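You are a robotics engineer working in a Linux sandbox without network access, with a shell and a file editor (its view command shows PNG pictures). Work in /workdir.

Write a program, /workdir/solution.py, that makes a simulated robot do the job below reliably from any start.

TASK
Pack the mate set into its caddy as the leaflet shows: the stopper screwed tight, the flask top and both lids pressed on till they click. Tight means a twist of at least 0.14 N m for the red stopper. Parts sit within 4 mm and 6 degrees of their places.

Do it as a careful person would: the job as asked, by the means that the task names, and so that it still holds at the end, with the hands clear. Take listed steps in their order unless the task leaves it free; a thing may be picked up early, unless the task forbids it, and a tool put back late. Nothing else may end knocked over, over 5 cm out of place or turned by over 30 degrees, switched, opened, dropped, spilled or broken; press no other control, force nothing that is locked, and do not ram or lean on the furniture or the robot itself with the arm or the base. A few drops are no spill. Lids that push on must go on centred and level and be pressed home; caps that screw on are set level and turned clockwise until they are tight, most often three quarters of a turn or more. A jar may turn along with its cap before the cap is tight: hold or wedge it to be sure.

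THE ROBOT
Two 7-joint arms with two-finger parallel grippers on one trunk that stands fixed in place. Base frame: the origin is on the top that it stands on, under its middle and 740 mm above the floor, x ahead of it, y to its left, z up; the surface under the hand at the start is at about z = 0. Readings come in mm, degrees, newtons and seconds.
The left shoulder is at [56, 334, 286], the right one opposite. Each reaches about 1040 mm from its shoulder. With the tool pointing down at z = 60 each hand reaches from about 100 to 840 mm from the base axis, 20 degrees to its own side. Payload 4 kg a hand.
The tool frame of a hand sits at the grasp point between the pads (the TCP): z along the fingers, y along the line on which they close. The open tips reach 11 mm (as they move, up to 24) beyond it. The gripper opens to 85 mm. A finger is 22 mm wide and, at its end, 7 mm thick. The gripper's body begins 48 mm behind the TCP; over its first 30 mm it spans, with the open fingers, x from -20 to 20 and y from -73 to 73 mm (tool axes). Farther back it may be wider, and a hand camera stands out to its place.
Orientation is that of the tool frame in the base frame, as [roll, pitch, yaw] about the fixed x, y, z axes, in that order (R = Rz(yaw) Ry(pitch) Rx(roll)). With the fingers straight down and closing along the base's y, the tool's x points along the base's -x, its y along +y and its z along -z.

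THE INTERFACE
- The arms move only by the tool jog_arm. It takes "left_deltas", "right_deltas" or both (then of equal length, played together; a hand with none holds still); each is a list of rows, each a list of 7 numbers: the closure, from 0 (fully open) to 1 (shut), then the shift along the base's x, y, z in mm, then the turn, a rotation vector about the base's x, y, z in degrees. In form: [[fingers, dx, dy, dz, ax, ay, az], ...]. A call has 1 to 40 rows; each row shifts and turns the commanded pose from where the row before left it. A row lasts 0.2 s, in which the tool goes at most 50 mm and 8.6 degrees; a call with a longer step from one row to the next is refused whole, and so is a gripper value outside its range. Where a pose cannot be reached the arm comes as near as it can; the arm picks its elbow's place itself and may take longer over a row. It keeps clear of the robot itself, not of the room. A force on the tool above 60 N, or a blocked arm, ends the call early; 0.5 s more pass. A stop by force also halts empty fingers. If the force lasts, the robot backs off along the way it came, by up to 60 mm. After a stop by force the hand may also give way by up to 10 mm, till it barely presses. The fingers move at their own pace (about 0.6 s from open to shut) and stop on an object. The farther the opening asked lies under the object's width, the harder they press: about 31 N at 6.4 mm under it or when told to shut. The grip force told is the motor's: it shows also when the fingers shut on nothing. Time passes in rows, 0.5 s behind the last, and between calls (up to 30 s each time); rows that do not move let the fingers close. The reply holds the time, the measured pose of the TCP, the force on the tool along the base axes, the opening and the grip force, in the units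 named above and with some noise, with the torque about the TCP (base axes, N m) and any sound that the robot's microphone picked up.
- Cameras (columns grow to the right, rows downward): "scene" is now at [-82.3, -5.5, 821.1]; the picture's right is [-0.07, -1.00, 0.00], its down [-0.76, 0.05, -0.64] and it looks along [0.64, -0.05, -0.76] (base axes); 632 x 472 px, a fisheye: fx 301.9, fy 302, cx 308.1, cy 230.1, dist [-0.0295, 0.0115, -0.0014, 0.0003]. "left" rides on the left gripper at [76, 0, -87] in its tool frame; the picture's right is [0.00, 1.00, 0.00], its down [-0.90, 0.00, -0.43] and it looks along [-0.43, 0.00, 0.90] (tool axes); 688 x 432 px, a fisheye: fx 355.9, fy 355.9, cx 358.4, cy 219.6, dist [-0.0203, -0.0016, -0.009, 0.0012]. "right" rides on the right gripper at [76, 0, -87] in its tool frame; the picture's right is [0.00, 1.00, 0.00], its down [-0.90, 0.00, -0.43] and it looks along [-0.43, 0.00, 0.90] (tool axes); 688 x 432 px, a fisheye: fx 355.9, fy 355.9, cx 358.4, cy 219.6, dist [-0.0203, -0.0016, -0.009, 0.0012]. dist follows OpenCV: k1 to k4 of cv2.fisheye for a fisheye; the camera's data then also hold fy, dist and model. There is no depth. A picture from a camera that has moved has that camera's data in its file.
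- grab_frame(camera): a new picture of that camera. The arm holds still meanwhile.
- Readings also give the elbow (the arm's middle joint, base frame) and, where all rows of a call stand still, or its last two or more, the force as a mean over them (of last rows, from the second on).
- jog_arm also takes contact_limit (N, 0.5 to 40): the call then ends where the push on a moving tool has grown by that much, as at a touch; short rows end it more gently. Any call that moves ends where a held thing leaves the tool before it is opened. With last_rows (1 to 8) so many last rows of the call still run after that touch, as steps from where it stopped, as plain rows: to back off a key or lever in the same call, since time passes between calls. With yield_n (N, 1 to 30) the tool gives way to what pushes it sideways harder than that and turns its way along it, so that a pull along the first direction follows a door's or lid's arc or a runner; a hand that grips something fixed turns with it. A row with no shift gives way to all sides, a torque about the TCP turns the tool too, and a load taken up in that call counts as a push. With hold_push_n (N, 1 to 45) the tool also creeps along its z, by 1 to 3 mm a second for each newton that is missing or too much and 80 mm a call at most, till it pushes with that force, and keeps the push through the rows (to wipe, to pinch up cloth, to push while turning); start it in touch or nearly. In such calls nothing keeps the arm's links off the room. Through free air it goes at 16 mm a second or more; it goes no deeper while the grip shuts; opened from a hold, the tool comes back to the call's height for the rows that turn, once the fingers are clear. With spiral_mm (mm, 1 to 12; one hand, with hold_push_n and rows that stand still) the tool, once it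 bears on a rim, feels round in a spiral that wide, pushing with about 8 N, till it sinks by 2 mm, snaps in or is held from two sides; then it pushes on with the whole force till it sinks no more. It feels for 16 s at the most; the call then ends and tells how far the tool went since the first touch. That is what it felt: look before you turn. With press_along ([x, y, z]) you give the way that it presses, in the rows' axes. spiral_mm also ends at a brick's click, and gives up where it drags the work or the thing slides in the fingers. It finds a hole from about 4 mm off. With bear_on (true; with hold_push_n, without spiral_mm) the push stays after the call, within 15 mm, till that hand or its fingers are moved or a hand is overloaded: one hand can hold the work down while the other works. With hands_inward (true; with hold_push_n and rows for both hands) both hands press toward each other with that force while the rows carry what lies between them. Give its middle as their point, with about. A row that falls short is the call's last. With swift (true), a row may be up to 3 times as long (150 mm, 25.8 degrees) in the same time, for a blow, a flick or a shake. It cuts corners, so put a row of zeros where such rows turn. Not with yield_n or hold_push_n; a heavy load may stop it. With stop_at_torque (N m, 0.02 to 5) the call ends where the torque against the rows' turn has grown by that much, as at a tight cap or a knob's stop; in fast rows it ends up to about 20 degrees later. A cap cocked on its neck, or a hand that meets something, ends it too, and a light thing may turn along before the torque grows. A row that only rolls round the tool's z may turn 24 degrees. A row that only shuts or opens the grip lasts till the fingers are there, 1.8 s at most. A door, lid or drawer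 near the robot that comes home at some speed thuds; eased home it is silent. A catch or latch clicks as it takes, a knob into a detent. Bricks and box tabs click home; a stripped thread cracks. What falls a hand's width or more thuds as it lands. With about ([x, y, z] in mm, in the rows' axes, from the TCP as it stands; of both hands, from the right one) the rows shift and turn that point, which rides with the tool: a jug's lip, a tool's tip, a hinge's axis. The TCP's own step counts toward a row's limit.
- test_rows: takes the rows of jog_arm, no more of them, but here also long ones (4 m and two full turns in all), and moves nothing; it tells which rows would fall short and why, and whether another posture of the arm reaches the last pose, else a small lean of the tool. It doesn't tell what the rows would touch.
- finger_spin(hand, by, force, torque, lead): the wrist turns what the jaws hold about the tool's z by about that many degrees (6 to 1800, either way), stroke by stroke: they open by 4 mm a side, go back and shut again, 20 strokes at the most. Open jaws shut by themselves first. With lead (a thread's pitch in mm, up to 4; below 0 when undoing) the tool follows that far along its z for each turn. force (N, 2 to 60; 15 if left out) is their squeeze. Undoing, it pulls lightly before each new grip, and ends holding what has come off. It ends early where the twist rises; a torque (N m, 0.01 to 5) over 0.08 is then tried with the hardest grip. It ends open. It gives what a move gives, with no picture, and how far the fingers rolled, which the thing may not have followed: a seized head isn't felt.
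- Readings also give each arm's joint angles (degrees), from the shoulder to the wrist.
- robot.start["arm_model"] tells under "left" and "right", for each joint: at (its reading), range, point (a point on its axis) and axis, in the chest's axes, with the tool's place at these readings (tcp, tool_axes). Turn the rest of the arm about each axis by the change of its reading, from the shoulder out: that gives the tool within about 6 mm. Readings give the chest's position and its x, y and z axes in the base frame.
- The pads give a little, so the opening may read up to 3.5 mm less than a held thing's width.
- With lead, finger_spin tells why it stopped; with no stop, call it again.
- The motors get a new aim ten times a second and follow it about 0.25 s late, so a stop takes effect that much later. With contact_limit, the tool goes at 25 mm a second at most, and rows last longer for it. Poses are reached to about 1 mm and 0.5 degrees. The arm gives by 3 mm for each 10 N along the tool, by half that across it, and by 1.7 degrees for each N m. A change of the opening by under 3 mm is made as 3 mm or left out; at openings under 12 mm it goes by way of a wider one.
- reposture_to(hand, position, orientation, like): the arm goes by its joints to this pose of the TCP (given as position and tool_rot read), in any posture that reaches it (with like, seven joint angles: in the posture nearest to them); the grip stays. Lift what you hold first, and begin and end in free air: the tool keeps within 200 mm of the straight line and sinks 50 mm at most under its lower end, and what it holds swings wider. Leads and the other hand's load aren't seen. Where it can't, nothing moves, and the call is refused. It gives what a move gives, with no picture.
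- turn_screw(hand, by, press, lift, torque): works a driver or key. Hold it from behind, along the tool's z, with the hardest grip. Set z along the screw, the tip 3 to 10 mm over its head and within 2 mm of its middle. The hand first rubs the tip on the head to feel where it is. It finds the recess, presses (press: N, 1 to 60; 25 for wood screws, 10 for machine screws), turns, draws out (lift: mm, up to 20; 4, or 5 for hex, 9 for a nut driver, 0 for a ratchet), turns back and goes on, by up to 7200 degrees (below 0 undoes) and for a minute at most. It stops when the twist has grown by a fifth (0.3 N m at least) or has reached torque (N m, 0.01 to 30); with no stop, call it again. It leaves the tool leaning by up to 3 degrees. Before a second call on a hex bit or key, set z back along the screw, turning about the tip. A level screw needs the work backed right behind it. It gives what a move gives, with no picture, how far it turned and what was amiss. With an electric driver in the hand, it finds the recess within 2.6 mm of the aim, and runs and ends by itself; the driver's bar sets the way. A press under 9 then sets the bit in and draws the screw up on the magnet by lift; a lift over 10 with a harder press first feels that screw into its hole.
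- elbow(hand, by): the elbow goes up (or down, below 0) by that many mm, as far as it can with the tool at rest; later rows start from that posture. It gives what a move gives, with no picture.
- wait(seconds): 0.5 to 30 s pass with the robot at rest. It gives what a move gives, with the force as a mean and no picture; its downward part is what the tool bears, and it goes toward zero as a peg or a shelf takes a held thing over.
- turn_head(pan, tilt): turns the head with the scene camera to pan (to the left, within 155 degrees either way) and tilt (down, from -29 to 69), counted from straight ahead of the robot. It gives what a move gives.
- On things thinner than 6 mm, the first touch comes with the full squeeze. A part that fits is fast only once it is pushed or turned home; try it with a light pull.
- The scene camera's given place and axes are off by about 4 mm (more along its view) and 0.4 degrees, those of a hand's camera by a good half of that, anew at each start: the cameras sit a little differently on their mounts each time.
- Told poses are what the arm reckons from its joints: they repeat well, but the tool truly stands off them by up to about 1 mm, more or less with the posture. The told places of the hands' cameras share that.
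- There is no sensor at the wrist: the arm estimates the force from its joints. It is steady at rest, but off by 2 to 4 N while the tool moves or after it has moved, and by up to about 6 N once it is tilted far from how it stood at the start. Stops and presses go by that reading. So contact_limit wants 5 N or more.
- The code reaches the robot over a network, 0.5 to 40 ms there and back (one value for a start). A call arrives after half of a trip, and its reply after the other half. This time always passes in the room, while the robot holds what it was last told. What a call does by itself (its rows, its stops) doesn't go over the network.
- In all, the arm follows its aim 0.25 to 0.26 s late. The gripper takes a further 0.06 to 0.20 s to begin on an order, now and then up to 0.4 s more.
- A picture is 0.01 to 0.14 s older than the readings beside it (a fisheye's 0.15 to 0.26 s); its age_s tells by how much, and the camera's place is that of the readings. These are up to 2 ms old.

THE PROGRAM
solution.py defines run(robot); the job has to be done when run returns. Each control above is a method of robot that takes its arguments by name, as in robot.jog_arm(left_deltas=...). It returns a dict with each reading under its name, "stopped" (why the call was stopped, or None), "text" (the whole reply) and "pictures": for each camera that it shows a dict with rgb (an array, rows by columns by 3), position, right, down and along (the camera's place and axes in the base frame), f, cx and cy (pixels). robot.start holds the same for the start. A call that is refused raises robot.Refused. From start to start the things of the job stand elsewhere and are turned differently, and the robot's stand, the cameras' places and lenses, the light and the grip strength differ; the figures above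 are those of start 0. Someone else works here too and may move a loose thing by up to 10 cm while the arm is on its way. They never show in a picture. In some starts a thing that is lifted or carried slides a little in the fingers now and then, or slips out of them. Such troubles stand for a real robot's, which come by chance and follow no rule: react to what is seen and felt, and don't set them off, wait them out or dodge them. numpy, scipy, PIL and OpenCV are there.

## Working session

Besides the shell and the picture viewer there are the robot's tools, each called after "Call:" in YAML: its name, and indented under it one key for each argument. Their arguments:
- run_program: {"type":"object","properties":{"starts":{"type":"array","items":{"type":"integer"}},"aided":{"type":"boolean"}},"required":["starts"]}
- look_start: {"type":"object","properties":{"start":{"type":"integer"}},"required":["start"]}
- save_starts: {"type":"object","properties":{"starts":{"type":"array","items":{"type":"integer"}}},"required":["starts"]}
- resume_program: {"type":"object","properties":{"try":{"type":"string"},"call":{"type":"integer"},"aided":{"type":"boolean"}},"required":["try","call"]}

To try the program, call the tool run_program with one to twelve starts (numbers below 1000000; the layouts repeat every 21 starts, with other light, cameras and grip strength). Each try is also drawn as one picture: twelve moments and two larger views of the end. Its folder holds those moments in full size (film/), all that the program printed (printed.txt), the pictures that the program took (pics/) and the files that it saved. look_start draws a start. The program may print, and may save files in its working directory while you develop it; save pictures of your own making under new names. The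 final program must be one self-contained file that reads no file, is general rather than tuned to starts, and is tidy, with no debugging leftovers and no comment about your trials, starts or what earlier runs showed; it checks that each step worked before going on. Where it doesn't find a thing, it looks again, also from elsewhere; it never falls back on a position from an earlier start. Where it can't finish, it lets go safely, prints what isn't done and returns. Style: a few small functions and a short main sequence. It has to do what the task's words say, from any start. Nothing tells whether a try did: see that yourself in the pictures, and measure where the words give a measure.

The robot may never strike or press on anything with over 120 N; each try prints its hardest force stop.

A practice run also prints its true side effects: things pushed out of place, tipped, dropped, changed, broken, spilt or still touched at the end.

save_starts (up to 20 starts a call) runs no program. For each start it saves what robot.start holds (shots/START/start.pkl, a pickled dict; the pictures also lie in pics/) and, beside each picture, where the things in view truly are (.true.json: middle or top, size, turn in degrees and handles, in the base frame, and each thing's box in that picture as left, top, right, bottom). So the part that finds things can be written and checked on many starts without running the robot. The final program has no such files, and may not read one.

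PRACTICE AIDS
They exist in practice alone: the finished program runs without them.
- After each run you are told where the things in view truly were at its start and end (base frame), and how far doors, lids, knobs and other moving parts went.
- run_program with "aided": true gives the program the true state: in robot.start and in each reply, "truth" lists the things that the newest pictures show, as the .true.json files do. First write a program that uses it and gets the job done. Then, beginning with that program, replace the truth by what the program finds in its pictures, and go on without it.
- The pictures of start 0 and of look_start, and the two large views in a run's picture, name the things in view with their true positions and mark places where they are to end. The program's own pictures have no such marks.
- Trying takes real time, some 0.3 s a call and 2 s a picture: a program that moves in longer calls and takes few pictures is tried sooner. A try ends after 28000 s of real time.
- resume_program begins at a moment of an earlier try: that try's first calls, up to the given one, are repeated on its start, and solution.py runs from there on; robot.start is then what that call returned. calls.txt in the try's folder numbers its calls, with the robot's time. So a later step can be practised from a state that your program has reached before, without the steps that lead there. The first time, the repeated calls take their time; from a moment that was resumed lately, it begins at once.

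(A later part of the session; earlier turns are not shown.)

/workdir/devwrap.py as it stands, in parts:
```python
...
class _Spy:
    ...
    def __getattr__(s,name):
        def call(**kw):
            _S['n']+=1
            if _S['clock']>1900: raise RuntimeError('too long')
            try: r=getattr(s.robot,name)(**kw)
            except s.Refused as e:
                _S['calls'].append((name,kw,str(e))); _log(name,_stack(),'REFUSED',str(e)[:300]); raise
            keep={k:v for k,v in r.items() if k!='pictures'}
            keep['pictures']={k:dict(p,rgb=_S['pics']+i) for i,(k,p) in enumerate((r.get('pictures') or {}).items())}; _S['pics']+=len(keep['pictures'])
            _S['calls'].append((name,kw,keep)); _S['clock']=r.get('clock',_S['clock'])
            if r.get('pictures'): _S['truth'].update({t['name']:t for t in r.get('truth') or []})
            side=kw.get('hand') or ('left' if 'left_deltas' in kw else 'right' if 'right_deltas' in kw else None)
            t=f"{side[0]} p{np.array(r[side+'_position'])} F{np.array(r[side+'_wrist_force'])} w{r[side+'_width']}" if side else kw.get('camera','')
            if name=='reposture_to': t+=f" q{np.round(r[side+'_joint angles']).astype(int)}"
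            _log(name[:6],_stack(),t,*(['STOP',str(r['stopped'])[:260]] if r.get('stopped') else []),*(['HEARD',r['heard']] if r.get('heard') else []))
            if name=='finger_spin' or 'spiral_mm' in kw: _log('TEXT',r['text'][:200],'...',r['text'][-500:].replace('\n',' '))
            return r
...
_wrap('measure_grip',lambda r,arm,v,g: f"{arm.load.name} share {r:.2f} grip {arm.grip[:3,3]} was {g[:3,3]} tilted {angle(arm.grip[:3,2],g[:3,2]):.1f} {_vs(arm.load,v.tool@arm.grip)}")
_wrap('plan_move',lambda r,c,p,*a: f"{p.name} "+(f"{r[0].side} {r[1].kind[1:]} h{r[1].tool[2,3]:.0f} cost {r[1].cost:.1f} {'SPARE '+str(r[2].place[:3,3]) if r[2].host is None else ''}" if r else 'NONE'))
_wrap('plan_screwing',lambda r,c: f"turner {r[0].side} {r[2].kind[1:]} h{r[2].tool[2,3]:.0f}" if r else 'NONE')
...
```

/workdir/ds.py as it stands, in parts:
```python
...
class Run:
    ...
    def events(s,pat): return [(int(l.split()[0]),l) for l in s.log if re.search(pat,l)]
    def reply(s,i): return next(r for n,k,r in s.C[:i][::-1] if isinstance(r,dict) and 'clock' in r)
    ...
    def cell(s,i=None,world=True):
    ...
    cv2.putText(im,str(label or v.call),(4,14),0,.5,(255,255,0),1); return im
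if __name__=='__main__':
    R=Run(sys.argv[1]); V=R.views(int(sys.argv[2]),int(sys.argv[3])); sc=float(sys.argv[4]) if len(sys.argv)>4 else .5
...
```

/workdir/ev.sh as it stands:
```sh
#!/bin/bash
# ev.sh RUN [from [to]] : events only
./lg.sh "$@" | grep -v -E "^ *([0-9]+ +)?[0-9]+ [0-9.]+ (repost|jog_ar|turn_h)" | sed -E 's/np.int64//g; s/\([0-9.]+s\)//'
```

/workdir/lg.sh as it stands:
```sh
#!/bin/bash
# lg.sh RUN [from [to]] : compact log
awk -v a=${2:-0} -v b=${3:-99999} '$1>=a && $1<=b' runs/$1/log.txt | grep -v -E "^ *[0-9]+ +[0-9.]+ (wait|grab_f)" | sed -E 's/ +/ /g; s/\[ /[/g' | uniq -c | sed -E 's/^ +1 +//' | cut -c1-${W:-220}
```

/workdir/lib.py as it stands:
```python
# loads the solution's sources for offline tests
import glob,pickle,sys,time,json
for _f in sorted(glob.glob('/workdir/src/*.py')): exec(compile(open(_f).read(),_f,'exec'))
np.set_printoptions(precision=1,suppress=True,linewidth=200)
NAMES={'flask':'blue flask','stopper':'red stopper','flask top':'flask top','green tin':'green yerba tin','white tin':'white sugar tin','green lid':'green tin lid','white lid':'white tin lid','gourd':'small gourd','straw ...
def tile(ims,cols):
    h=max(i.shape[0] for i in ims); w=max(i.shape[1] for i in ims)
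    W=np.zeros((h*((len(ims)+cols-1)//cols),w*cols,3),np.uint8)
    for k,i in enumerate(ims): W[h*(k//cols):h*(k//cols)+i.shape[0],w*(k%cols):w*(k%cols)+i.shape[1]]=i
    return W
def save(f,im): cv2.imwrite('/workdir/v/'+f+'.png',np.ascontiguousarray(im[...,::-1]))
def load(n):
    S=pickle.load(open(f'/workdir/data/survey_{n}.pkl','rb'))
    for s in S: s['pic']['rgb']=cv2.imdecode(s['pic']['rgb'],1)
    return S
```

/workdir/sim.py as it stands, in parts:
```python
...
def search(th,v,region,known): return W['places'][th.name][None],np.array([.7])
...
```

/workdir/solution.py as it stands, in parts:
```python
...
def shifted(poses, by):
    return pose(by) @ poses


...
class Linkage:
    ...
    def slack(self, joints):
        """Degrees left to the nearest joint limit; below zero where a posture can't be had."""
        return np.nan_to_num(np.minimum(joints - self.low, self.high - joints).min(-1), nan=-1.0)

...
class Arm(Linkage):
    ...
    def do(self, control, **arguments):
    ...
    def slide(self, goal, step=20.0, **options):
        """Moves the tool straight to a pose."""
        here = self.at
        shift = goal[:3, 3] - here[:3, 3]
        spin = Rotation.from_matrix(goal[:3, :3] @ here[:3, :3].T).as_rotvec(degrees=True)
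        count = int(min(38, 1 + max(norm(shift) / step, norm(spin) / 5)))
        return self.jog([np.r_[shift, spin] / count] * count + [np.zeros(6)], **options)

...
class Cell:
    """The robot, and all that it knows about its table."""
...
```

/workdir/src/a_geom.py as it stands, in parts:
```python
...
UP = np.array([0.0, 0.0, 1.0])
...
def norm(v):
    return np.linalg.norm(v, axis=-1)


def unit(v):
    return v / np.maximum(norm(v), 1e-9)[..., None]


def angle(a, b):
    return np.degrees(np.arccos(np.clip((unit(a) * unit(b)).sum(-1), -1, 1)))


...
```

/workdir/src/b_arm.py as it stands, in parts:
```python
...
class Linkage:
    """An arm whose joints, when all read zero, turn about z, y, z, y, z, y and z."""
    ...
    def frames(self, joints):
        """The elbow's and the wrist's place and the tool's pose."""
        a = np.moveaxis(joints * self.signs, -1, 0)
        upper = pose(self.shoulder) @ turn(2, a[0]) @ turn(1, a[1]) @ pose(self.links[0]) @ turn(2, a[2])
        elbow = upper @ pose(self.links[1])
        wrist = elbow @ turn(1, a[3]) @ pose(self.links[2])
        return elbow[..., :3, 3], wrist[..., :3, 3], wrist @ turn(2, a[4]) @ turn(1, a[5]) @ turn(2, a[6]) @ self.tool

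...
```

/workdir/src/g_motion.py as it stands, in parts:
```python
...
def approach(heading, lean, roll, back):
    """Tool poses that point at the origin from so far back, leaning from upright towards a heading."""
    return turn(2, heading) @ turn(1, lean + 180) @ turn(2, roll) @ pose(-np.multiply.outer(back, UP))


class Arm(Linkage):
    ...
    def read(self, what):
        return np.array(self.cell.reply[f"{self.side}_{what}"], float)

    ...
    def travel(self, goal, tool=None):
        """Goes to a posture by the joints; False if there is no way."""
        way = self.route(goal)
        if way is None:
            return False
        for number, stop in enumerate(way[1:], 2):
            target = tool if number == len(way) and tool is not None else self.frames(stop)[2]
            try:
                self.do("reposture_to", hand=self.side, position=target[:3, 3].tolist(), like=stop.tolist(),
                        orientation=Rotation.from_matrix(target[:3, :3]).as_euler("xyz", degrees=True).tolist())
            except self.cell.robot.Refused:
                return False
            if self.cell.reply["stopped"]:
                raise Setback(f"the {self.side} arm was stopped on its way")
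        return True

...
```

Call:
resume_program:
  try: "022_start3"
  call: 18
  aided: true

```text
start 3: the program ran to its end; ended at 63 s after 18 calls; force stops 0; side effects: mt yerba lid is still touched; picture: runs/023_start3/film.png
truly, at the start (base frame, mm): mate caddy middle [594.0, -208.0, 23.0], turned -103.0 degrees; blue flask middle [617.0, -435.0, 91.0], turned 120.0 degrees; green yerba tin middle [425.0, -68.0, 50.0], turned -6.0 degrees; white sugar tin middle [516.0, 283.0, 22.0], turned -6.0 degrees; small gourd middle [393.0, -416.0, 44.0], turned -101.0 degrees; metal straw middle [445.0, 80.0, 92.0], turned 90.0 degrees; straw brush middle [448.0, 137.0, 83.0], turned 90.0 degrees; red stopper middle [568.0, -538.0, 23.0], turned 94.0 degrees; flask top middle [663.0, -576.0, 31.0], turned 134.0 degrees; green tin lid middle [632.0, 222.0, 19.0], turned 100.0 degrees; white tin lid middle [509.0, 41.0, 22.0], turned 179.0 degrees; flask board middle [530.0, -490.0, 4.0], turned 90.0 degrees; mate set leaflet middle [248.0, -215.0, 133.0], turned 89.0 degrees; tin board middle [530.0, 110.0, 19.0], turned 90.0 degrees; sky-blue t-shirt middle [384.0, -773.0, 32.0], its own corners (two of the hem, then the upper outer ends) [[380.0, -694.0, 1.0], [388.0, -766.0, 1.0], [286.0, -822.0, 1.0], [461.0, -718.0, 1.0]], the middle of its top edge [362.0, -857.0, 5.0], 20% lying open
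truly, at the end (base frame, mm): mate caddy middle [594.0, -208.0, 23.0], turned -103.0 degrees; blue flask middle [617.0, -435.0, 91.0], turned 120.0 degrees; green yerba tin middle [425.0, -68.0, 50.0], turned -6.0 degrees; white sugar tin middle [516.0, 283.0, 22.0], turned -6.0 degrees; small gourd middle [393.0, -416.0, 44.0], turned -101.0 degrees; metal straw middle [445.0, 80.0, 92.0], turned 90.0 degrees; straw brush middle [448.0, 137.0, 83.0], turned 90.0 degrees; red stopper middle [568.0, -538.0, 23.0], turned 94.0 degrees; flask top middle [663.0, -576.0, 31.0], turned 134.0 degrees; green tin lid middle [626.0, 85.0, 511.0], turned 126.0 degrees; white tin lid middle [509.0, 41.0, 22.0], turned 179.0 degrees; sky-blue t-shirt middle [384.0, -773.0, 32.0], its own corners (two of the hem, then the upper outer ends) [[380.0, -694.0, 1.0], [388.0, -766.0, 1.0], [286.0, -822.0, 1.0], [461.0, -718.0, 1.0]], the middle of its top edge [362.0, -857.0, 5.0], 20% lying open
ok  [ 21.  52.   1.  63. -97.   4. -62.] -> [ 17.  33.  -1.  71. -48.  42. -91.] got [ -13.   49.  -70.   70. -146.  -37.   36.] [702. -38. 374.] [25. 27. 26. 23. 19.]
ok  [ -13.   49.  -70.   70. -146.  -37.   36.] -> [ -13.   46.  -70.   70. -146.  -37.   36.] got [ -13.   47.  -70.   70. -145.  -38.   35.] [696. -40. 403.] [18. 19. 20. 21. 21.]
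ok  [ -13.   47.  -70.   70. -145.  -38.   35.] -> [ -13.   47.  -70.   70. -145.  -30.   35.] got [ -13.   47.  -71.   70. -143.  -30.   34.] [714. -55. 439.] [21. 22. 23. 25. 26.]
ok  [ -13.   47.  -71.   70. -143.  -30.   34.] -> [ -13.   47.  -71.   70. -143.  -30.   44.] got [ -13.   48.  -73.   70. -140.  -31.   42.] [714. -55. 440.] [26. 28. 29. 31. 33.]
ok  [ -13.   48.  -73.   70. -140.  -31.   42.] -> [ -21.   48.  -73.   70. -140.  -31.   42.] got [ -21.   48.  -74.   70. -139.  -31.   42.] [760.  40. 440.] [33. 33. 33. 33. 33.]
ok  [ -21.   48.  -74.   70. -139.  -31.   42.] -> [ -21.   48.  -74.   70. -139.  -31.   22.] got [ -22.   49.  -76.   70. -136.  -32.   20.] [760.  41. 440.] [33. 30. 26. 23. 19.]
REF [ -22.   49.  -76.   70. -136.  -32.   20.] -> [ 17.  33.  -1.  71. -48.  42. -91.] [702. -38. 374.] [19. 31. 39. 34. 19.] it found no way there; nothing moved
  jog [ -26.   46.  -78.   74. -137.  -32.   19.] None
REF [ -26.   46.  -78.   74. -137.  -32.   19.] -> [ 17.  33.  -1.  71. -48.  42. -91.] [702. -38. 374.] [19. 30. 39. 34. 19.] it found no way there; nothing moved
  jog [ -30.   43.  -81.   77. -138.  -32.   18.] None
REF [ -30.   43.  -81.   77. -138.  -32.   18.] -> [ 17.  33.  -1.  71. -48.  42. -91.] [702. -38. 374.] [19. 30. 38. 34. 19.] it found no way there; nothing moved
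  jog [ -34.   41.  -84.   80. -140.  -33.   17.] None
REF [ -34.   41.  -84.   80. -140.  -33.   17.] -> [ 17.  33.  -1.  71. -48.  42. -91.] [702. -38. 374.] [19. 30. 38. 34. 19.] it found no way there; nothing moved
  jog [ -39.   38.  -88.   83. -143.  -33.   18.] None
REF [ -39.   38.  -88.   83. -143.  -33.   18.] -> [ 17.  33.  -1.  71. -48.  42. -91.] [702. -38. 374.] [19. 29. 37. 34. 19.] it found no way there; nothing moved
  jog [ -44.   36.  -93.   85. -145.  -35.   18.] None
REF [ -44.   36.  -93.   85. -145.  -35.   18.] -> [ 17.  33.  -1.  71. -48.  42. -91.] [702. -38. 374.] [19. 29. 37. 34. 19.] it found no way there; nothing moved
  jog [ -50.   35.  -98.   86. -146.  -36.   18.] None
```

```bash
cd /workdir && cat > t_a.py <<'EOF'
exec(open('ds.py').read().split('if __name__')[0])
rows=[]
for name in sorted(os.listdir('keep')):
    R=Run(name); c=R.cell(world=False); ctx={int(l.split()[0]):l for l in R.log if re.match(r' *\d+ +[\d.]+ (repost|jog_ar)',l)}
    for i,(n,k,r) in enumerate(R.C,1):
        if n!='reposture_to' or 'carry' not in ctx[i]: continue
        arm=c.arms[k['hand']=='right']; q0=np.array(R.reply(i-1)[k['hand']+'_joint angles']); q1=np.array(k['like'])
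        T=arm.frames(np.linspace(q0,q1,21))[2]; g=T[:,2,:3]
        m1=np.minimum(angle(g,g[0]),angle(g,g[-1])).max(); m2=(angle(g,g[0])+angle(g,g[-1])-angle(g[0],g[-1])).max()/2
        from scipy.spatial.transform import Slerp
        Rs=Rotation.from_matrix(T[:,:3,:3]); dev=np.degrees((Slerp([0,1],Rs[[0,-1]])(np.linspace(0,1,21)).inv()*Rs).magnitude()).max()
        z=T[:,2,3]; sink=min(z[0],z[-1])-z.min(); off=norm(np.cross(T[:,:3,3]-T[0,:3,3],unit(T[-1,:3,3]-T[0,:3,3]))).max()
        rows.append((isinstance(r,str),name[4:],i,m1,m2,angle(g[0],g[-1]),angle(g,g[0]).max(),angle(g,g[-1]).max(),dev,sink,off,np.abs(q1-q0).max(),(r['clock']-R.reply(i-1)['clock']) if isinstance(r,dict) else 0))
print('ref name call  minang excess ends max0 max1 slerpdev sink off dq time')
def show(rs):
    for r in rs: print(*r[:3],*[f'{x:6.1f}' for x in r[3:]])
show([r for r in rows if r[0]]); ok=[r for r in rows if not r[0]]; print(len(ok))
for col in (4,8): print(); show(sorted(ok,key=lambda r:-r[col])[:8])
EOF
python3 t_a.py
```

```text
ref name call  minang excess ends max0 max1 slerpdev sink off dq time
True start3 391    7.5    0.8   13.9   13.9   13.9    3.2    0.0   24.3   33.7    0.0
True start3 392   41.6    2.6   78.0   78.0   78.0    1.3    0.0   42.7   64.2    0.0
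True start3 394    4.9    0.5    8.8    8.8    8.8    2.6    9.5   11.6   37.4    0.0
True start3 395    5.8    0.8   10.2   10.2   10.2    3.5   13.3   15.6   39.8    0.0
True start3 397    4.9    0.5    8.8    8.8    8.8    2.6    9.5   11.6   37.4    0.0
True start3 398    5.8    0.8   10.2   10.2   10.2    3.5   13.3   15.6   39.8    0.0
True start3 401    6.2    1.4   13.2   13.2   14.4    6.4    0.0   46.9   44.1    0.0
True start3 403    9.6    1.1   18.2   18.2   18.2    4.9    0.0   34.6   44.3    0.0
True start3 405   12.4    1.1   23.9   23.9   23.9    5.7    0.0   40.2   47.3    0.0
True start3 407   10.3    0.7   21.0   21.0   21.0    7.4    0.0   41.2   70.1    0.0
True start3 409   10.2    1.0   19.3   19.3   19.3    4.0    0.0   32.9   35.8    0.0
True start3 411   11.6    1.0   22.5   22.5   22.5    6.4    0.0   40.3   57.2    0.0
204

False start3 301    2.1    2.0    0.2    2.1    2.1    2.8    0.0   16.0   35.6    2.5
False start4 311    9.5    1.9   16.4   16.4   16.4    4.1    0.0    6.6   60.7    4.6
False start13 340   11.1    1.4   19.5   19.5   19.5    1.7    0.0    6.8   65.8    4.0
False start4 312    9.0    1.4   16.3   16.3   16.3    3.9    0.0    8.6   57.8    3.6
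False start13 339   13.9    1.3   25.9   25.9   25.9    2.1    0.0    7.3   70.8    4.8
False start15 287   25.4    1.1   49.8   49.8   49.8    3.5    0.0   18.0   47.9    3.2
False start0 165   16.0    1.1   31.3   31.3   31.3    4.3    0.0    9.8   56.1    3.6
False start13 341   15.0    1.0   28.3   28.3   28.3    1.8    0.0    5.9   62.0    3.8

False start0 193   18.4    0.5   36.9   36.9   36.9    5.4    0.0   20.8   37.3    2.6
False start15 144   13.5    0.0   27.1   27.1   27.1    5.2    0.0   16.0   38.0    2.6
False start0 215   17.8    0.3   35.4   35.4   35.4    5.0    0.0   19.7   37.2    2.6
False start15 146   17.4    0.1   36.4   36.4   36.4    4.7    0.1    8.7   35.3    2.3
False start0 165   16.0    1.1   31.3   31.3   31.3    4.3    0.0    9.8   56.1    3.6
False start3 298   16.2    0.0   32.9   32.9   32.9    4.2    0.7   10.2   41.1    2.5
False start4 311    9.5    1.9   16.4   16.4   16.4    4.1    0.0    6.6   60.7    4.6
False start4 312    9.0    1.4   16.3   16.3   16.3    3.9    0.0    8.6   57.8    3.6
```

```bash
cd /workdir && cat > t_a.py <<'EOF'
exec(open('ds.py').read().split('if __name__')[0])
np.set_printoptions(precision=1)
rows=[]
for name in sorted(os.listdir('keep')):
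    R=Run(name); c=R.cell(world=False); ctx={int(l.split()[0]):l for l in R.log if re.match(r' *\d+ +[\d.]+ (repost|jog_ar)',l)}
    plans=[(i,l.replace('np.int64','')) for i,l in R.events('plan_move')]
    for i,(n,k,r) in enumerate(R.C,1):
        if n!='reposture_to' or 'carry' not in ctx[i]: continue
        l=[l for j,l in plans if j<i][-1]; m=re.search(r'\(\((\d+)\), \((\d+)\)\)',l); ax=approach(0,float(m[1]),float(m[2]),0.)[2,:3]
        arm=c.arms[k['hand']=='right']; q0=np.array(R.reply(i-1)[k['hand']+'_joint angles']); q1=np.array(k['like'])
        T=arm.frames(np.linspace(q0,q1,21))[2]; t=angle(T[:,:3,:3]@ax,UP)
        rows.append((isinstance(r,str),name[4:],i,t.max()-max(t[0],t[-1]),t[::4],q0[5],q1[5]))
for r in rows:
    if r[0] or (r[1]=='start3' and r[2]>388): print(*r)
print()
for r in sorted([r for r in rows if not r[0]],key=lambda r:-r[3])[:14]: print(*r)
EOF
python3 t_a.py
```

```text
False start3 389 0.0 [11.3 10.9 13.4 17.  20.7 24.3] 69.5 35.8641567432384
False start3 390 0.0 [24.1 27.2 29.7 31.6 32.7 33. ] 35.6 2.2259227279278377
True start3 391 0.2571786251587085 [32.8 33.  32.2 30.4 27.6 24. ] 2.3 -31.41209974518398
True start3 392 0.0 [32.8 43.  53.6 63.4 71.4 76.4] 2.3 48.26958444218275
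True start3 394 0.0 [32.8 30.7 29.4 28.9 29.2 30.2] 2.3 -22.71275507790284
True start3 395 0.0 [32.8 30.6 29.5 29.5 30.4 32.2] 2.3 -30.62643698446118
True start3 397 0.0 [32.8 30.7 29.4 28.9 29.2 30.2] 2.3 -22.71275507790284
True start3 398 0.0 [32.8 30.6 29.5 29.5 30.4 32.2] 2.3 -30.62643698446118
False start3 400 0.0 [32.8 32.8 32.8 32.8 32.8 32.8] 2.3 2.3
True start3 401 1.5211584563407072 [32.8 34.3 33.9 31.6 27.7 22.4] 2.3 41.72225966163893
False start3 402 0.0 [32.8 32.8 32.8 32.8 32.8 32.8] 2.3 2.3
True start3 403 0.45182065475212596 [32.8 33.2 32.2 29.7 25.9 21.2] 2.3 -28.816060373267874
False start3 404 0.0 [32.8 32.8 32.8 32.8 32.8 32.8] 2.3 2.3
True start3 405 0.018897495328573655 [32.8 32.2 30.  26.1 20.9 14.7] 2.3 -34.168468485213566
False start3 406 0.0 [32.8 32.8 32.8 32.8 32.8 32.8] 2.3 2.3
True start3 407 0.2671827514781384 [32.8 32.8 30.5 26.2 20.4 14. ] 2.3 -25.420243345771098
False start3 408 0.0 [32.8 32.8 32.8 32.8 32.8 32.8] 2.3 2.3
True start3 409 0.29784973384864344 [32.8 33.1 32.1 29.9 26.6 22.4] 2.3 -33.481705946777424
False start3 410 0.0 [32.8 32.8 32.8 32.8 32.8 32.8] 2.3 2.3
True start3 411 0.09993354974331226 [32.8 32.5 30.2 26.1 20.6 14.1] 2.3 -28.823448776778662

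False start13 340 3.5702809252029333 [26.4 28.7 29.8 29.8 28.5 26. ] 72.3 77.28571254985116
False start0 269 2.7850812259375033 [91.9 94.2 94.5 92.8 89.3 84.2] 58.1 95.41203730282933
False start0 165 2.004040180376336 [ 92.6  97.  100.6 102.9 103.2 101.3] 44.2 72.6603365171818
False start3 301 1.3157029470772483 [0.4 0.8 1.6 1.7 1.1 0.4] 59.0 37.925568701291866
False start3 297 0.881097452211705 [90.7 91.3 91.6 91.6 91.3 90.7] 68.0 94.88423560119065
False start1 140 0.6328897801894442 [90.3 90.7 90.9 90.9 90.7 90.3] 54.2 69.74657337105793
False start2 134 0.4656599338430496 [5.  5.5 5.7 5.8 5.7 5.4] 79.0 85.03166910210325
False start2 251 0.46473651022918716 [17.3 17.7 17.7 17.1 16.1 14.6] 53.0 68.96189096438104
False start15 110 0.4622078452441656 [94.  94.3 94.4 94.4 94.2 93.8] 67.6 67.49891505945624
False start1 328 0.30192943116967796 [0.4 0.7 1.  1.  0.9 0.7] 63.7 95.46824299034319
False start3 338 0.26177342771213463 [0.1 0.2 0.3 0.3 0.2 0.1] 44.5 55.6420055479567
False start4 263 0.17504476357274174 [0.2 0.3 0.4 0.4 0.3 0.2] 52.9 74.02128030151363
False start15 143 0.16928951325866137 [89.8 89.9 89.9 89.9 89.9 89.8] 51.4 57.673130113335446
False start1 409 0.16084761788244872 [1.1 1.4 1.5 1.6 1.5 1.4] 68.1 74.43273551880299
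```

```bash
cd /workdir && cat src/*.py > solution.py && cat >> solution.py <<'EOF'

def run(robot):
    np.set_printoptions(precision=0,suppress=True,linewidth=200)
    st=dict(robot.start); import pickle
    st['arm_model']=pickle.load(open('/workdir/shots/3/start.pkl','rb'))['arm_model']
    class R: start=st; Refused=robot.Refused
    c=Cell(R); c.robot=robot; L,Rr=c.arms; L.closure=1.0
    ax=approach(0,37.,180.,0.)[2,:3]
    def to(q):
        arm=L; q=np.array(q,float); t=arm.frames(q)[2]; q0=arm.joints; c0=c.reply['clock']
        tilt=angle(arm.frames(np.linspace(q0,q,7))[2][:,:3,:3]@ax,UP)
        try:
            arm.do("reposture_to",hand=arm.side,position=t[:3,3].tolist(),orientation=Rotation.from_matrix(t[:3,:3]).as_euler("xyz",degrees=True).tolist(),like=q.tolist())
            print('ok ',q0,'->',q,'dev',np.abs(arm.joints-q).max().round(),tilt,round(c.reply['clock']-c0,1)); return True
        except robot.Refused as e: print('REF',q0,'->',q,tilt)
    dice=np.random.default_rng(1)
    L.slide(shifted(L.at,UP*200),30)
    def rnd(q0,lo,hi,sign,peak):
        for _ in range(40):
            q=np.c_[dice.uniform(-40,10,3000),dice.uniform(10,45,3000),np.zeros(3000),dice.uniform(50,100,3000),q0[4]+dice.uniform(-90,90,3000),sign*dice.uniform(20,100,3000),q0[6]+dice.uniform(-90,90,3000)]
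            T=L.frames(np.linspace(q0,q,7))[2]; t=angle(T[...,:3,:3]@ax,UP); z=T[...,2,3]; ex=t.max(0)-np.maximum(t[0],t[-1])
            ok=(L.slack(q)>10)&(t[-1]>lo)&(t[-1]<hi)&(ex>=peak[0])&(ex<=peak[1])&(z.min(0)>min(z[0,0],330)-20)&(z.min(0)>np.minimum(z[0],z[-1])-20)&(T[...,0,3].min(0)>450)
            if ok.any(): return q[ok.argmax()]
    for spec in [(0,8,1,(0,1)),(0,8,1,(5,9)),(0,8,1,(12,18)),(0,8,1,(22,30)),(20,24,1,(0,1)),(20,24,1,(3,6)),(32,38,1,(0,1)),(32,38,1,(0,1)),(32,38,1,(2,5)),(20,24,1,(0,.3)),(50,60,1,(0,1)),(50,60,1,(5,15)),(0,8,1,(0,.3)),(85,95,1,(0,1)),(85,95,1,(8,20)),(0,8,1,(0,3)),(0,15,-1,(0,8)),(0,15,1,(0,8))]:
        q=rnd(L.joints,*spec)
        if q is None: print('none',spec)
        else: to(q)
EOF
```

```text
(no output)
```

Call:
resume_program:
  try: "022_start3"
  call: 16
  aided: true

```text
start 3: the program ran to its end; ended at 95 s after 17 calls; force stops 0; side effects: mt yerba lid is still touched; picture: runs/024_start3/film.png
truly, at the start (base frame, mm): mate caddy middle [594.0, -208.0, 23.0], turned -103.0 degrees; blue flask middle [617.0, -435.0, 91.0], turned 120.0 degrees; green yerba tin middle [425.0, -68.0, 50.0], turned -6.0 degrees; white sugar tin middle [516.0, 283.0, 22.0], turned -6.0 degrees; small gourd middle [393.0, -416.0, 44.0], turned -101.0 degrees; metal straw middle [445.0, 80.0, 92.0], turned 90.0 degrees; straw brush middle [448.0, 137.0, 83.0], turned 90.0 degrees; red stopper middle [568.0, -538.0, 23.0], turned 94.0 degrees; flask top middle [663.0, -576.0, 31.0], turned 134.0 degrees; green tin lid middle [632.0, 222.0, 19.0], turned 100.0 degrees; white tin lid middle [509.0, 41.0, 22.0], turned 179.0 degrees; flask board middle [530.0, -490.0, 4.0], turned 90.0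 degrees; mate set leaflet middle [248.0, -215.0, 133.0], turned 89.0 degrees; tin board middle [530.0, 110.0, 19.0], turned 90.0 degrees; sky-blue t-shirt middle [384.0, -773.0, 32.0], its own corners (two of the hem, then the upper outer ends) [[380.0, -694.0, 1.0], [388.0, -766.0, 1.0], [286.0, -822.0, 1.0], [461.0, -718.0, 1.0]], the middle of its top edge [362.0, -857.0, 5.0], 20% lying open
truly, at the end (base frame, mm): mate caddy middle [594.0, -208.0, 23.0], turned -103.0 degrees; blue flask middle [617.0, -435.0, 91.0], turned 120.0 degrees; green yerba tin middle [425.0, -68.0, 50.0], turned -6.0 degrees; white sugar tin middle [516.0, 283.0, 22.0], turned -6.0 degrees; small gourd middle [393.0, -416.0, 44.0], turned -101.0 degrees; metal straw middle [445.0, 80.0, 92.0], turned 90.0 degrees; straw brush middle [448.0, 137.0, 83.0], turned 90.0 degrees; red stopper middle [568.0, -538.0, 23.0], turned 94.0 degrees; flask top middle [663.0, -576.0, 31.0], turned 134.0 degrees; green tin lid middle [647.0, 233.0, 537.0], turned 48.0 degrees; white tin lid middle [509.0, 41.0, 22.0], turned 179.0 degrees; sky-blue t-shirt middle [384.0, -773.0, 32.0], its own corners (two of the hem, then the upper outer ends) [[380.0, -694.0, 1.0], [388.0, -766.0, 1.0], [286.0, -822.0, 1.0], [461.0, -718.0, 1.0]], the middle of its top edge [362.0, -857.0, 5.0], 20% lying open
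ok  [-14.  42.  -1.  66. -47.  87. -71.] -> [ -25.   10.    0.   52.   -7.   85. -160.] dev 4.0 [12.  6.  7. 10. 11. 10.  7.] 5.2
ok  [ -22.   10.    4.   52.   -8.   85. -159.] -> [-39.  19.   0.  85. -31.  76. -85.] dev 0.0 [ 7. 10. 12. 13. 12. 10.  7.] 4.5
none (0, 8, 1, (12, 18))
none (0, 8, 1, (22, 30))
ok  [-39.  19.  -0.  86. -31.  76. -85.] -> [  9.  40.   0.  67. -52.  94. -45.] dev 0.0 [ 7.  3.  2.  7. 12. 18. 24.] 4.8
ok  [  9.  40.   0.  67. -52.  94. -46.] -> [-25.  29.   0.  94. -85.  24. -68.] dev 1.0 [23. 25. 27. 27. 27. 25. 23.] 5.0
ok  [-24.  29.   1.  94. -85.  24. -68.] -> [-26.  11.   0.  82. -44.  66. -56.] dev 1.0 [23. 27. 30. 33. 35. 36. 37.] 4.0
ok  [-24.  11.   1.  82. -44.  66. -56.] -> [-17.  37.   0.  65. -75.  69. -72.] dev 1.0 [37. 34. 32. 31. 32. 33. 36.] 2.2
ok  [-18.  37.  -1.  66. -74.  68. -71.] -> [ -17.   37.    0.   81. -101.   32.  -47.] dev 1.0 [36. 38. 40. 41. 40. 40. 38.] 2.9
ok  [ -17.   37.   -1.   81. -101.   31.  -46.] -> [   4.   37.    0.   75.  -60.   21. -124.] dev 2.0 [38. 33. 29. 26. 25. 24. 24.] 4.6
ok  [   5.   37.    1.   75.  -62.   21. -122.] -> [ -5.  19.   0.  86. -68.  32. -44.] dev 1.0 [24. 23. 25. 30. 36. 44. 51.] 4.8
REF [ -6.  19.  -0.  85. -68.  33. -45.] -> [ 2. 16.  0. 61. -8. 84. 34.] [51. 60. 67. 71. 70. 65. 57.]
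ok  [ -6.  19.  -0.  85. -68.  33. -45.] -> [  1.  25.   0.  67. -40.  87. -87.] dev 0.0 [51. 45. 39. 31. 23. 13.  4.] 3.6
ok  [  1.  25.   0.  66. -40.  88. -87.] -> [ -26.   18.    0.   62. -129.   43.  -35.] dev 3.0 [ 4. 23. 41. 58. 72. 84. 91.] 5.3
ok  [ -25.   18.    3.   62. -129.   43.  -36.] -> [-21.  26.   0.  59. -61.  90.  45.] dev 0.0 [ 91.  94.  99. 102. 102.  98.  91.] 6.4
REF [-21.  26.  -0.  59. -61.  90.  44.] -> [-37.  15.   0.  96.  29.  38. 134.] [91. 82. 71. 56. 39. 20.  1.]
REF [-21.  26.  -0.  59. -61.  90.  44.] -> [ -28.   20.    0.   99. -139.  -22.  -36.] [91. 98. 94. 80. 60. 37. 15.]
REF [-21.  26.  -0.  59. -61.  90.  44.] -> [  9.  30.   0.  66.  23.  73. 115.] [91. 82. 70. 57. 43. 27. 12.]
```

```bash
cd /workdir && cat > t_a.py <<'EOF'
exec(open('lib.py').read())
import re
from scipy.spatial.transform import Slerp
st=pickle.load(open('shots/3/start.pkl','rb')); L=Linkage(st,'left'); ax=approach(0,37.,180.,0.)[2,:3]
rows=[]
for f in ('runs/023_start3/printed.txt','runs/024_start3/printed.txt'):
    for l in open(f):
        if l[:3] not in('ok ','REF'): continue
        a=[np.array(x.split(),float) for x in re.findall(r'\[([^]]*)\]',l)]; rows.append((l[:3],a[0],a[2] if 'got' in l else a[1]))
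q=np.array([20,52,-1,62,-92,2,-66.])
rows+=[('REF',q,np.array(x,float)) for x in ([37,49,-1,56,-122,-31,-63],[15,48,-1,48,-52,48,-2],[35,45,-1,76,-77,-23,-103],[17,33,-1,71,-48,42,-91],[34,34,-1,68,-137,-29,-50],[36,29,0,76,-150,-29,-38])]
print('    gexc gends rot slerp  off  sink | axis swing: ends max0 | ztilt0 ztilt1 zexc | y-exc x-exc')
for s,q0,q1 in sorted(rows,key=lambda r:r[0]):
    T=L.frames(np.linspace(q0,q1,21))[2]; g=T[:,2,:3]; Rs=Rotation.from_matrix(T[:,:3,:3])
    dev=np.degrees((Slerp([0,1],Rs[[0,-1]])(np.linspace(0,1,21)).inv()*Rs).magnitude()).max(); z=T[:,2,3]
    a=T[:,:3,:3]@ax; ex=lambda v:v.max()-max(v[0],v[-1]); zt=angle(T[:,:3,2],-UP); t=angle(a,UP)
    print(s,*[f'{x:5.0f}' for x in ((angle(g,g[0])+angle(g,g[-1])-angle(g[0],g[-1])).max()/2,angle(g[0],g[-1]),np.degrees((Rs[0].inv()*Rs[-1]).magnitude()),dev,norm(np.cross(T[:,:3,3]-T[0,:3,3],unit(T[-1,:3,3]-T[0,:3,3]+1e-9))).max(),min(z[0],z[-1])-z.min(),t[0],t[-1],t.max(),zt[0],zt[-1],ex(zt))],T[0,:3,3].round(),T[-1,:3,3].round())
EOF
python3 t_a.py
```

```text
    gexc gends rot slerp  off  sink | axis swing: ends max0 | ztilt0 ztilt1 zexc | y-exc x-exc
REF    19    10    18    25    99     0    27    22    47    61    52    18 [758.  42. 438.] [702. -38. 374.]
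REF    18     9    18    25   104     0    27    22    47    61    52    18 [735.  56. 451.] [702. -38. 374.]
REF    18    10    18    25   109     0    28    22    47    61    52    18 [712.  65. 474.] [702. -38. 374.]
REF    18    10    18    26   120     0    26    22    46    61    52    18 [686.  74. 480.] [702. -38. 374.]
REF    18    10    18    26   129     0    27    22    47    61    52    18 [657.  79. 500.] [702. -38. 374.]
REF    19    10    17    27   142     0    27    22    47    61    52    19 [628.  86. 515.] [702. -38. 374.]
REF     9    82   137     8    68     6    51    57    71    66    21     0 [751. 244. 484.] [580. 268. 471.]
REF    14    92   131    28    89     9    91     1    91    61    38     0 [634. 259. 542.] [460. 746. 337.]
REF    20    90   159   175   230     0    91    14    97    61    46    25 [634. 259. 542.] [579. 691. 313.]
REF     8    81   131    12    55     8    91    12    91    61    25     0 [634. 259. 542.] [655. 352. 337.]
REF     1    14    26     3    23     0    33    24    33    66    61     1 [899.   2. 292.] [819. -86. 329.]
REF     3    78   111     1    43     0    33    76    76    66    59     4 [899.   2. 292.] [797. -65. 375.]
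REF     1     9    18     3    12     9    33    30    33    66    66     0 [899.   2. 292.] [798. -56. 297.]
REF     1    14    38     6    47     0    33    22    34    66    52     1 [899.   2. 292.] [702. -38. 374.]
REF     1    19    27     5    35     0    33    21    33    66    58     2 [899.   2. 292.] [762. -34. 405.]
REF     1    23    28     6    40     0    33    14    33    66    51     1 [899.   2. 292.] [698. -42. 377.]
ok      1    13    36    13    27     2    32    22    32    65    53     0 [893.  -4. 284.] [699. -38. 378.]
ok      0     2     2     0     0     0    22    23    23    53    52     0 [699. -38. 378.] [695. -35. 392.]
ok      0     9     9     0     1     0    23    31    31    52    61     0 [695. -35. 392.] [714. -52. 434.]
ok      0     8    10     0     0     0    31    35    35    61    61     0 [714. -52. 434.] [710. -56. 432.]
ok      0     1     7     0     2     0    35    36    36    61    61     0 [710. -56. 432.] [756.  34. 439.]
ok      0    18    21     0     0     0    36    27    36    61    61     0 [756.  34. 439.] [758.  42. 438.]
ok      7    17    94    13    34     0    12     6    12    49    34     0 [629. 231. 299.] [546. 514. 590.]
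ok      4     6    53     7    17     0     6     7    13    34    30     0 [547. 514. 590.] [510. 494. 340.]
ok      0    29    88     3    61     0     7    24    24    30    55     0 [505. 490. 334.] [510.  11. 341.]
ok      2     8   118     4   118     0    23    23    27    55    58     2 [511.  11. 341.] [747. 511. 319.]
ok      2    34    65     5    48     0    23    36    36    58    47     3 [747. 509. 318.] [604. 376. 473.]
ok      0    43    43     1     3     0    36    36    36    47    72     0 [606. 366. 472.] [767. 253. 460.]
ok      2     6    36     4    29     0    35    38    41    71    72     3 [767. 261. 451.] [851. 402. 379.]
ok      0    33    33     3     9     0    38    24    38    72    59     0 [852. 397. 378.] [843. 178. 344.]
ok      0    61    71     1     7     0    24    51    51    59    66     0 [844. 173. 346.] [749. 237. 475.]
ok      0    48    55     9    46     0    51     4    51    66    40     0 [751. 244. 484.] [556. 122. 419.]
ok      2    87   107    13   128     0     4    91    91    40   123     0 [555. 121. 425.] [707. 462. 911.]
ok      1   120   126    17    78     0    90    91   102   123    61     0 [707. 474. 908.] [634. 259. 542.]
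```

```bash
cd /workdir
./ev.sh 020_start4 150 | grep -v -E "fit caddy|fit flask v" | cut -c1-190 | tail -75
```

```text
150 246.2 measure_grip stopper share 0.80 grip [-1.6 0.1 39.6] was [-1.5 0.1 39.4] tilted 0.3 [338.1 -63.2 227.2] T0 err[-0.9 -0.2 -1.8] t0 
153 248.8 measure_grip stopper share 0.81 grip [-1.4 0.1 39.5] was [-1.5 0.1 39.4] tilted 0.1 [338.1 -62.7 199.6] T1 err[-0.9 -0.7 -2.4] t0 
159 255.9 fit stopper v1 share 0.92 [337.5 -63.7 185.7] T1 err[-1.5 0.3 -3.3] t0 
159 255.9 sits stopper True like 0.63 off [-0.4 0.2 -1.8] 
159 255.9 plan_screwing turner left ((65), (180)) h65 
177 284.9 fit stopper v1 share 0.87 [338.8 -63.5 186. ] T1 err[-1.2 -0.5 -3. ] t0 
180 362.7 finger pack>screw l p[340.2 -62.9 201. ] F[-0.7 0.3 -1.2] w52.2 STOP the twist at the wrist rose to the torque asked for
180 362.7 TEXT clock: 362.7
188 377.0 plan_move flask top right ((0), (0)) h48 cost 0.7 
198 392.1 search flask top v2 [0.59, 0.44, 0.44, 0.4] [470.8 -377.3 34. ] T4 err[-2.2 0.7 -1. ] t0 
198 392.1 identify flask top [472.6 -377.9 35. ] T0 err[-0.4 0.1 0. ] t0 share 0.85 like 0.61 
198 392.1 plan_move flask top right ((0), (0)) h40 cost 0.5 
202 396.5 fit flask top v3 share 0.85 [472.5 -377.9 35. ] T0 err[-0.5 0.1 -0. ] t0 
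208 404.9 measure_grip flask top share 0.98 grip [0.1 0.3 40. ] was [-0.1 0. 40.3] tilted 0.2 [472.6 -377.8 84.7] T0 err[-0.4 0.2 0.7] t0 
216 414.4 measure_grip flask top share 0.97 grip [0.1 0.2 40.1] was [0.1 0.3 40. ] tilted 0.1 [339.1 -63. 257.5] T0 err[-0.9 0. 0.5] t0 
219 417.2 measure_grip flask top share 0.94 grip [0.1 0.2 40.2] was [0.1 0.3 40. ] tilted 0.1 [337.8 -62.8 230.6] T0 err[-0.2 0.2 0.6] t0 
225 426.5 fit flask top v1 share 0.91 [338.9 -62.6 179.6] T0 err[-0.1 -0.6 -0.4] t0 
225 426.5 sits flask top True like 0.57 off [0.3 -0. 0. ] 
233 438.0 plan_move white tin left ((12), (180)) h73 cost 1.2 
249 465.2 search white tin v2 [0.6, 0.47, 0.35, 0.32] [402.4 356.2 50. ] T1 err[0.4 0.2 -1. ] t0 
249 465.2 identify white tin [401.9 356.5 50.8] T0 err[-0.1 0.5 -0.2] t0 share 0.79 like 0.62 
249 465.2 plan_move white tin left ((12), (180)) h69 cost 0.9 
256 479.2 fit white tin v3 share 0.77 [401.7 356.4 51.6] T0 err[-0.3 0.4 0.6] t0 
262 487.6 measure_grip white tin share 0.78 grip [10.8 0.4 69.2] was [10.4 0. 68.6] tilted 0.5 [401.8 357. 100.8] T1 err[-0.2 0. 0.8] t0 
269 501.4 measure_grip white tin share 0.81 grip [10.9 0.3 69.3] was [10.8 0.4 69.2] tilted 0.2 [453.4 13.5 123.3] T0 err[0.4 0.5 0.3] t0 
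272 504.4 measure_grip white tin share 0.85 grip [10.9 0.3 69.2] was [10.8 0.4 69.2] tilted 0.2 [454.1 13.1 95.9] T0 err[0.1 0.1 0.9] t0 
278 513.7 fit white tin v1 share 0.86 [452.5 13.8 55.1] T2 err[-1.5 -0.2 0.1] t0 
278 513.7 sits white tin True like 0.48 off [-2.1 1.8 1.2] 
278 513.7 plan_move green tin left ((25), (180)) h70 cost 1.2 
285 529.0 search green tin v2 [0.43, 0.32, 0.32, 0.31] [406.9 241.2 57.8] T8 err[5.9 2.2 -0.2] t0 
285 529.0 SETBACK the green tin isn't where it was
293 538.9 search green tin v2 [0.5, 0.35, 0.35, 0.34] [393.8 241.5 56.8] T7 err[-7.2 2.5 -1.2] t0 
293 538.9 plan_move green tin left ((25), (180)) h70 cost 1.2 
300 552.6 search green tin v2 [0.43, 0.3, 0.29, 0.29] [401.4 239.3 56.7] T0 err[0.4 0.3 -1.3] t0 
300 552.6 identify green tin [400.8 238.8 57.9] T0 err[-0.2 -0.2 -0.1] t0 share 0.82 like 0.44 
300 552.6 plan_move green tin left ((25), (180)) h70 cost 1.2 
304 561.0 fit green tin v3 share 0.74 [400.6 238.8 57.9] T0 err[-0.4 -0.2 -0.1] t0 
310 569.2 measure_grip green tin share 0.83 grip [27.6 0.2 62.7] was [28.1 0. 63.2] tilted 0.2 [399.6 239.3 108.9] T0 err[-0.4 0.3 0.9] t0 
315 581.6 measure_grip green tin share 0.75 grip [28.2 0.1 62.7] was [27.6 0.2 62.7] tilted 0.4 [398.9 -23.6 130.1] T1 err[-0.1 -0.6 0.1] t0 
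318 584.6 measure_grip green tin share 0.82 grip [28.4 0.1 62.6] was [27.6 0.2 62.7] tilted 0.5 [398.9 -22.9 103.4] T0 err[-0.1 0.1 0.4] t0 
324 594.0 fit green tin v1 share 0.90 [399.4 -23.1 62.2] T1 err[0.4 0.9 0.2] t0 
324 594.0 sits green tin True like 0.38 off [1.1 0.7 0.8] 
324 594.0 plan_move green lid left ((0), (0)) h42 cost 2.1 
332 608.0 search green lid v2 [0.59, 0.43, 0.27, 0.23] [562.9 402.2 22.2] T11 err[0.9 0.2 3.2] t11 
332 608.0 identify green lid [561.9 402.1 17.9] T10 err[-0.1 0.1 -1.1] t11 share 0.71 like 0.67 
332 608.0 plan_move green lid left ((0), (0)) h40 cost 1.3 
336 614.2 fit green lid v3 share 0.68 [561.8 402.2 17.7] T10 err[-0.2 0.2 -1.3] t11 
342 622.5 measure_grip green lid share 0.84 grip [-1.1 0.2 40.8] was [-0.4 0. 40.8] tilted 0.7 [561. 402.2 67.4] T11 err[-1. 0.2 -1.6] t11 
343 624.5 SETBACK the green lid slipped out of the fingers
351 634.2 search green lid v2 [0.61, 0.52, 0.3, 0.3] [481.1 209.2 18.5] T4 err[-0.9 0.2 -6.5] t7 
351 634.2 plan_move green lid right ((0), (0)) h44 cost 2.9 
364 662.6 search green lid v2 [0.55, 0.44, 0.34, 0.28] [478.8 208.8 19.5] T10 err[-3.2 -0.2 -5.5] t7 
364 662.6 identify green lid [481.1 208.5 24.5] T7 err[-0.9 -0.5 -0.5] t7 share 0.84 like 0.56 
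364 662.6 plan_move green lid right ((12), (180)) h44 cost 3.3 
368 670.9 fit green lid v3 share 0.83 [481. 208.6 24.7] T8 err[-1. -0.4 -0.3] t7 
374 679.3 measure_grip green lid share 0.88 grip [5. 0.1 44. ] was [5.5 0. 43.5] tilted 0.6 [481.1 208.5 74.4] T7 err[-0.9 0.5 -0.6] t7 
377 686.0 SETBACK the green lid slipped out of the fingers
390 712.1 search green lid v3 [0.28, 0.24, 0.23, 0.22] [511. -218. 28.8] T19 err[113. -194. -88.2] t0 
390 712.1 plan_move green lid right ((0), (0)) h40 cost 1.4 
397 724.7 search green lid v2 [0.19, 0.18, 0.18, 0.18] [530.6 -223.3 21.3] T174 err[132.6 -199.3 -95.7] t0 
397 724.7 SETBACK the green lid isn't where it was
405 735.6 search green lid v2 [0.29, 0.27, 0.26, 0.25] [387.7 76.9 22.3] T148 err[-10.3 100.9 -94.7] t0 
405 735.6 plan_move green lid NONE 
421 767.7 search green lid v2 [0.23, 0.22, 0.1, 0.09] [449.3 197.7 27. ] T21 err[51.3 221.7 -90. ] t0 
421 767.7 SETBACK the green lid isn't where it was
432 785.3 search green lid v3 [0.26, 0.26, 0.24, 0.23] [408.1 -205.7 25.9] T17 err[10.1 -181.7 -91.1] t0 
```

```bash
cd /workdir && ./lg.sh 020_start4 337 346; ./lg.sh 020_start4 369 380; python3 - <<'EOF'
import pickle
st,C=pickle.load(open('/workdir/runs/020_start4/calls.pkl','rb'))
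for i in (343,377): print(C[i-1][2]['text'][-420:])
EOF
```

```text
337 615.5 jog_ar move>pick>reach_for>slide l p[570.3 412. 92.6] F[0.3 -0.2 -0.7] w33.7
338 618.2 jog_ar move>pick>reach_for>slide l p[564.9 405.6 44. ] F[-0.2 0. -0.1] w33.7
339 619.7 jog_ar move>pick>reach_for>fingers l p[564.9 405.6 44.1] F[-0.6 -0.2 -0.9] w15.5
340 621.5 jog_ar pack>move>pick>slide l p[565.1 405.6 93.9] F[-1.1 -0.7 -2.7] w15.5
342 622.5 measure_grip green lid share 0.84 grip [-1.1 0.2 40.8] was [-0.4 0. 40.8] tilted 0.7 [561. 402.2 67.4] T11 err[-1. 0.2 -1.6] t11 (0.3s)
343 624.5 repost insert>carry>go>travel l p[510.6 262.8 164.1] F[-0.9 -0.6 -1.1] w0.0 q[4 32 -2 92 -3 62 52] STOP stopped (left hand): the held thing left the tool; the commanded pose is now the measured one
343 624.5 SETBACK the green lid slipped out of the fingers
344 626.3 jog_ar recover>find_again>fingers l p[510.4 263.1 163.5] F[0.3 0.6 -2.4] w85.1
345 627.4 jog_ar recover>find_again>fingers r p[226.2 -615.8 372.7] F[-0.3 1.4 0. ] w85.1
346 631.3 repost sweep>look_at>go>travel l p[427.9 267.9 339.7] F[0.8 0.1 -1.4] w85.1 q[11 6 1 94 0 77 -9]
369 672.2 jog_ar move>pick>reach_for>slide r p[487.1 206.9 105.2] F[-2.6 -0.7 0.7] w34.0
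370 675.0 jog_ar move>pick>reach_for>slide r p[481.8 209.7 54.6] F[-0.9 -1. -0.3] w33.7
371 676.5 jog_ar move>pick>reach_for>fingers r p[481.9 209.7 54.6] F[-0.9 -1.2 -0.1] w15.5
372 678.2 jog_ar pack>move>pick>slide r p[482.5 209.4 104.9] F[-1.2 1.9 0. ] w15.5
374 679.3 measure_grip green lid share 0.88 grip [5. 0.1 44. ] was [5.5 0. 43.5] tilted 0.6 [481.1 208.5 74.4] T7 err[-0.9 0.5 -0.6] t7 (0.3s)
375 681.7 repost insert>carry>go>travel r p[442.6 92.2 205.7] F[-2.4 1.7 0.1] w14.8 q[44 43 0 62 -8 79 -74]
376 683.7 repost insert>carry>go>travel r p[402.6 -25.8 306.5] F[-1.9 0.7 -0.3] w14.8 q[34 26 -2 75 -8 86 -49]
377 686.0 jog_ar move>insert>line_up>slide r p[402.3 -24.9 190.9] F[-1.9 0.3 0.5] w0.0 STOP stopped in row 9 (right hand): the held thing left the tool; the commanded pose is now the measured one
377 686.0 SETBACK the green lid slipped out of the fingers
378 687.2 jog_ar recover>find_again>fingers l p[226.5 615.9 373.2] F[0.4 -1.5 -0.7] w85.1
379 689.1 jog_ar recover>find_again>fingers r p[402.4 -25. 190.8] F[-1.8 0.5 0.3] w85.1
380 692.9 repost sweep>look_at>go>travel r p[386.4 -24.4 239.8] F[-0.8 0.7 1.4] w85.1 q[37 25 -3 87 -4 72 12]
orce: [-0.4, 1.4, -0.1]
right_torque: [-0.13, -0.04, -0.01]
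right_width: 85.1
right_grasp_force: 0.0
right_joint angles: [-59.2, -5.0, 0.9, 100.0, 0.0, 75.0, 76.1]
right_elbow: [36.9, -302.0, 705.0]
chest position: [-0.1, -0.1, 285.8]
chest axes: [[1.0, 0.0, 0.0], [0.0, 1.0, 0.0], [0.0, 0.0, 1.0]]
head pan, tilt: [0.0, 57.9]
stopped (left hand): the held thing left the tool; the commanded pose is now the measured one
right_grasp_force: 27.9
right_joint angles: [33.8, 31.0, -2.3, 88.1, -8.7, 67.7, -46.5]
right_elbow: [242.9, -214.1, 647.2]
right joints allow a turn about the tool's z of: [180.0, -290.0]
chest position: [-0.1, -0.1, 285.8]
chest axes: [[1.0, 0.0, 0.0], [0.0, 1.0, 0.0], [0.0, 0.0, 1.0]]
head pan, tilt: [0.0, 57.9]
stopped in row 9 (right hand): the held thing left the tool; the commanded pose is now the measured one
```

```bash
cd /workdir && python3 ds.py 020_start4 374 392 0.7
```

```text
(no output)
```

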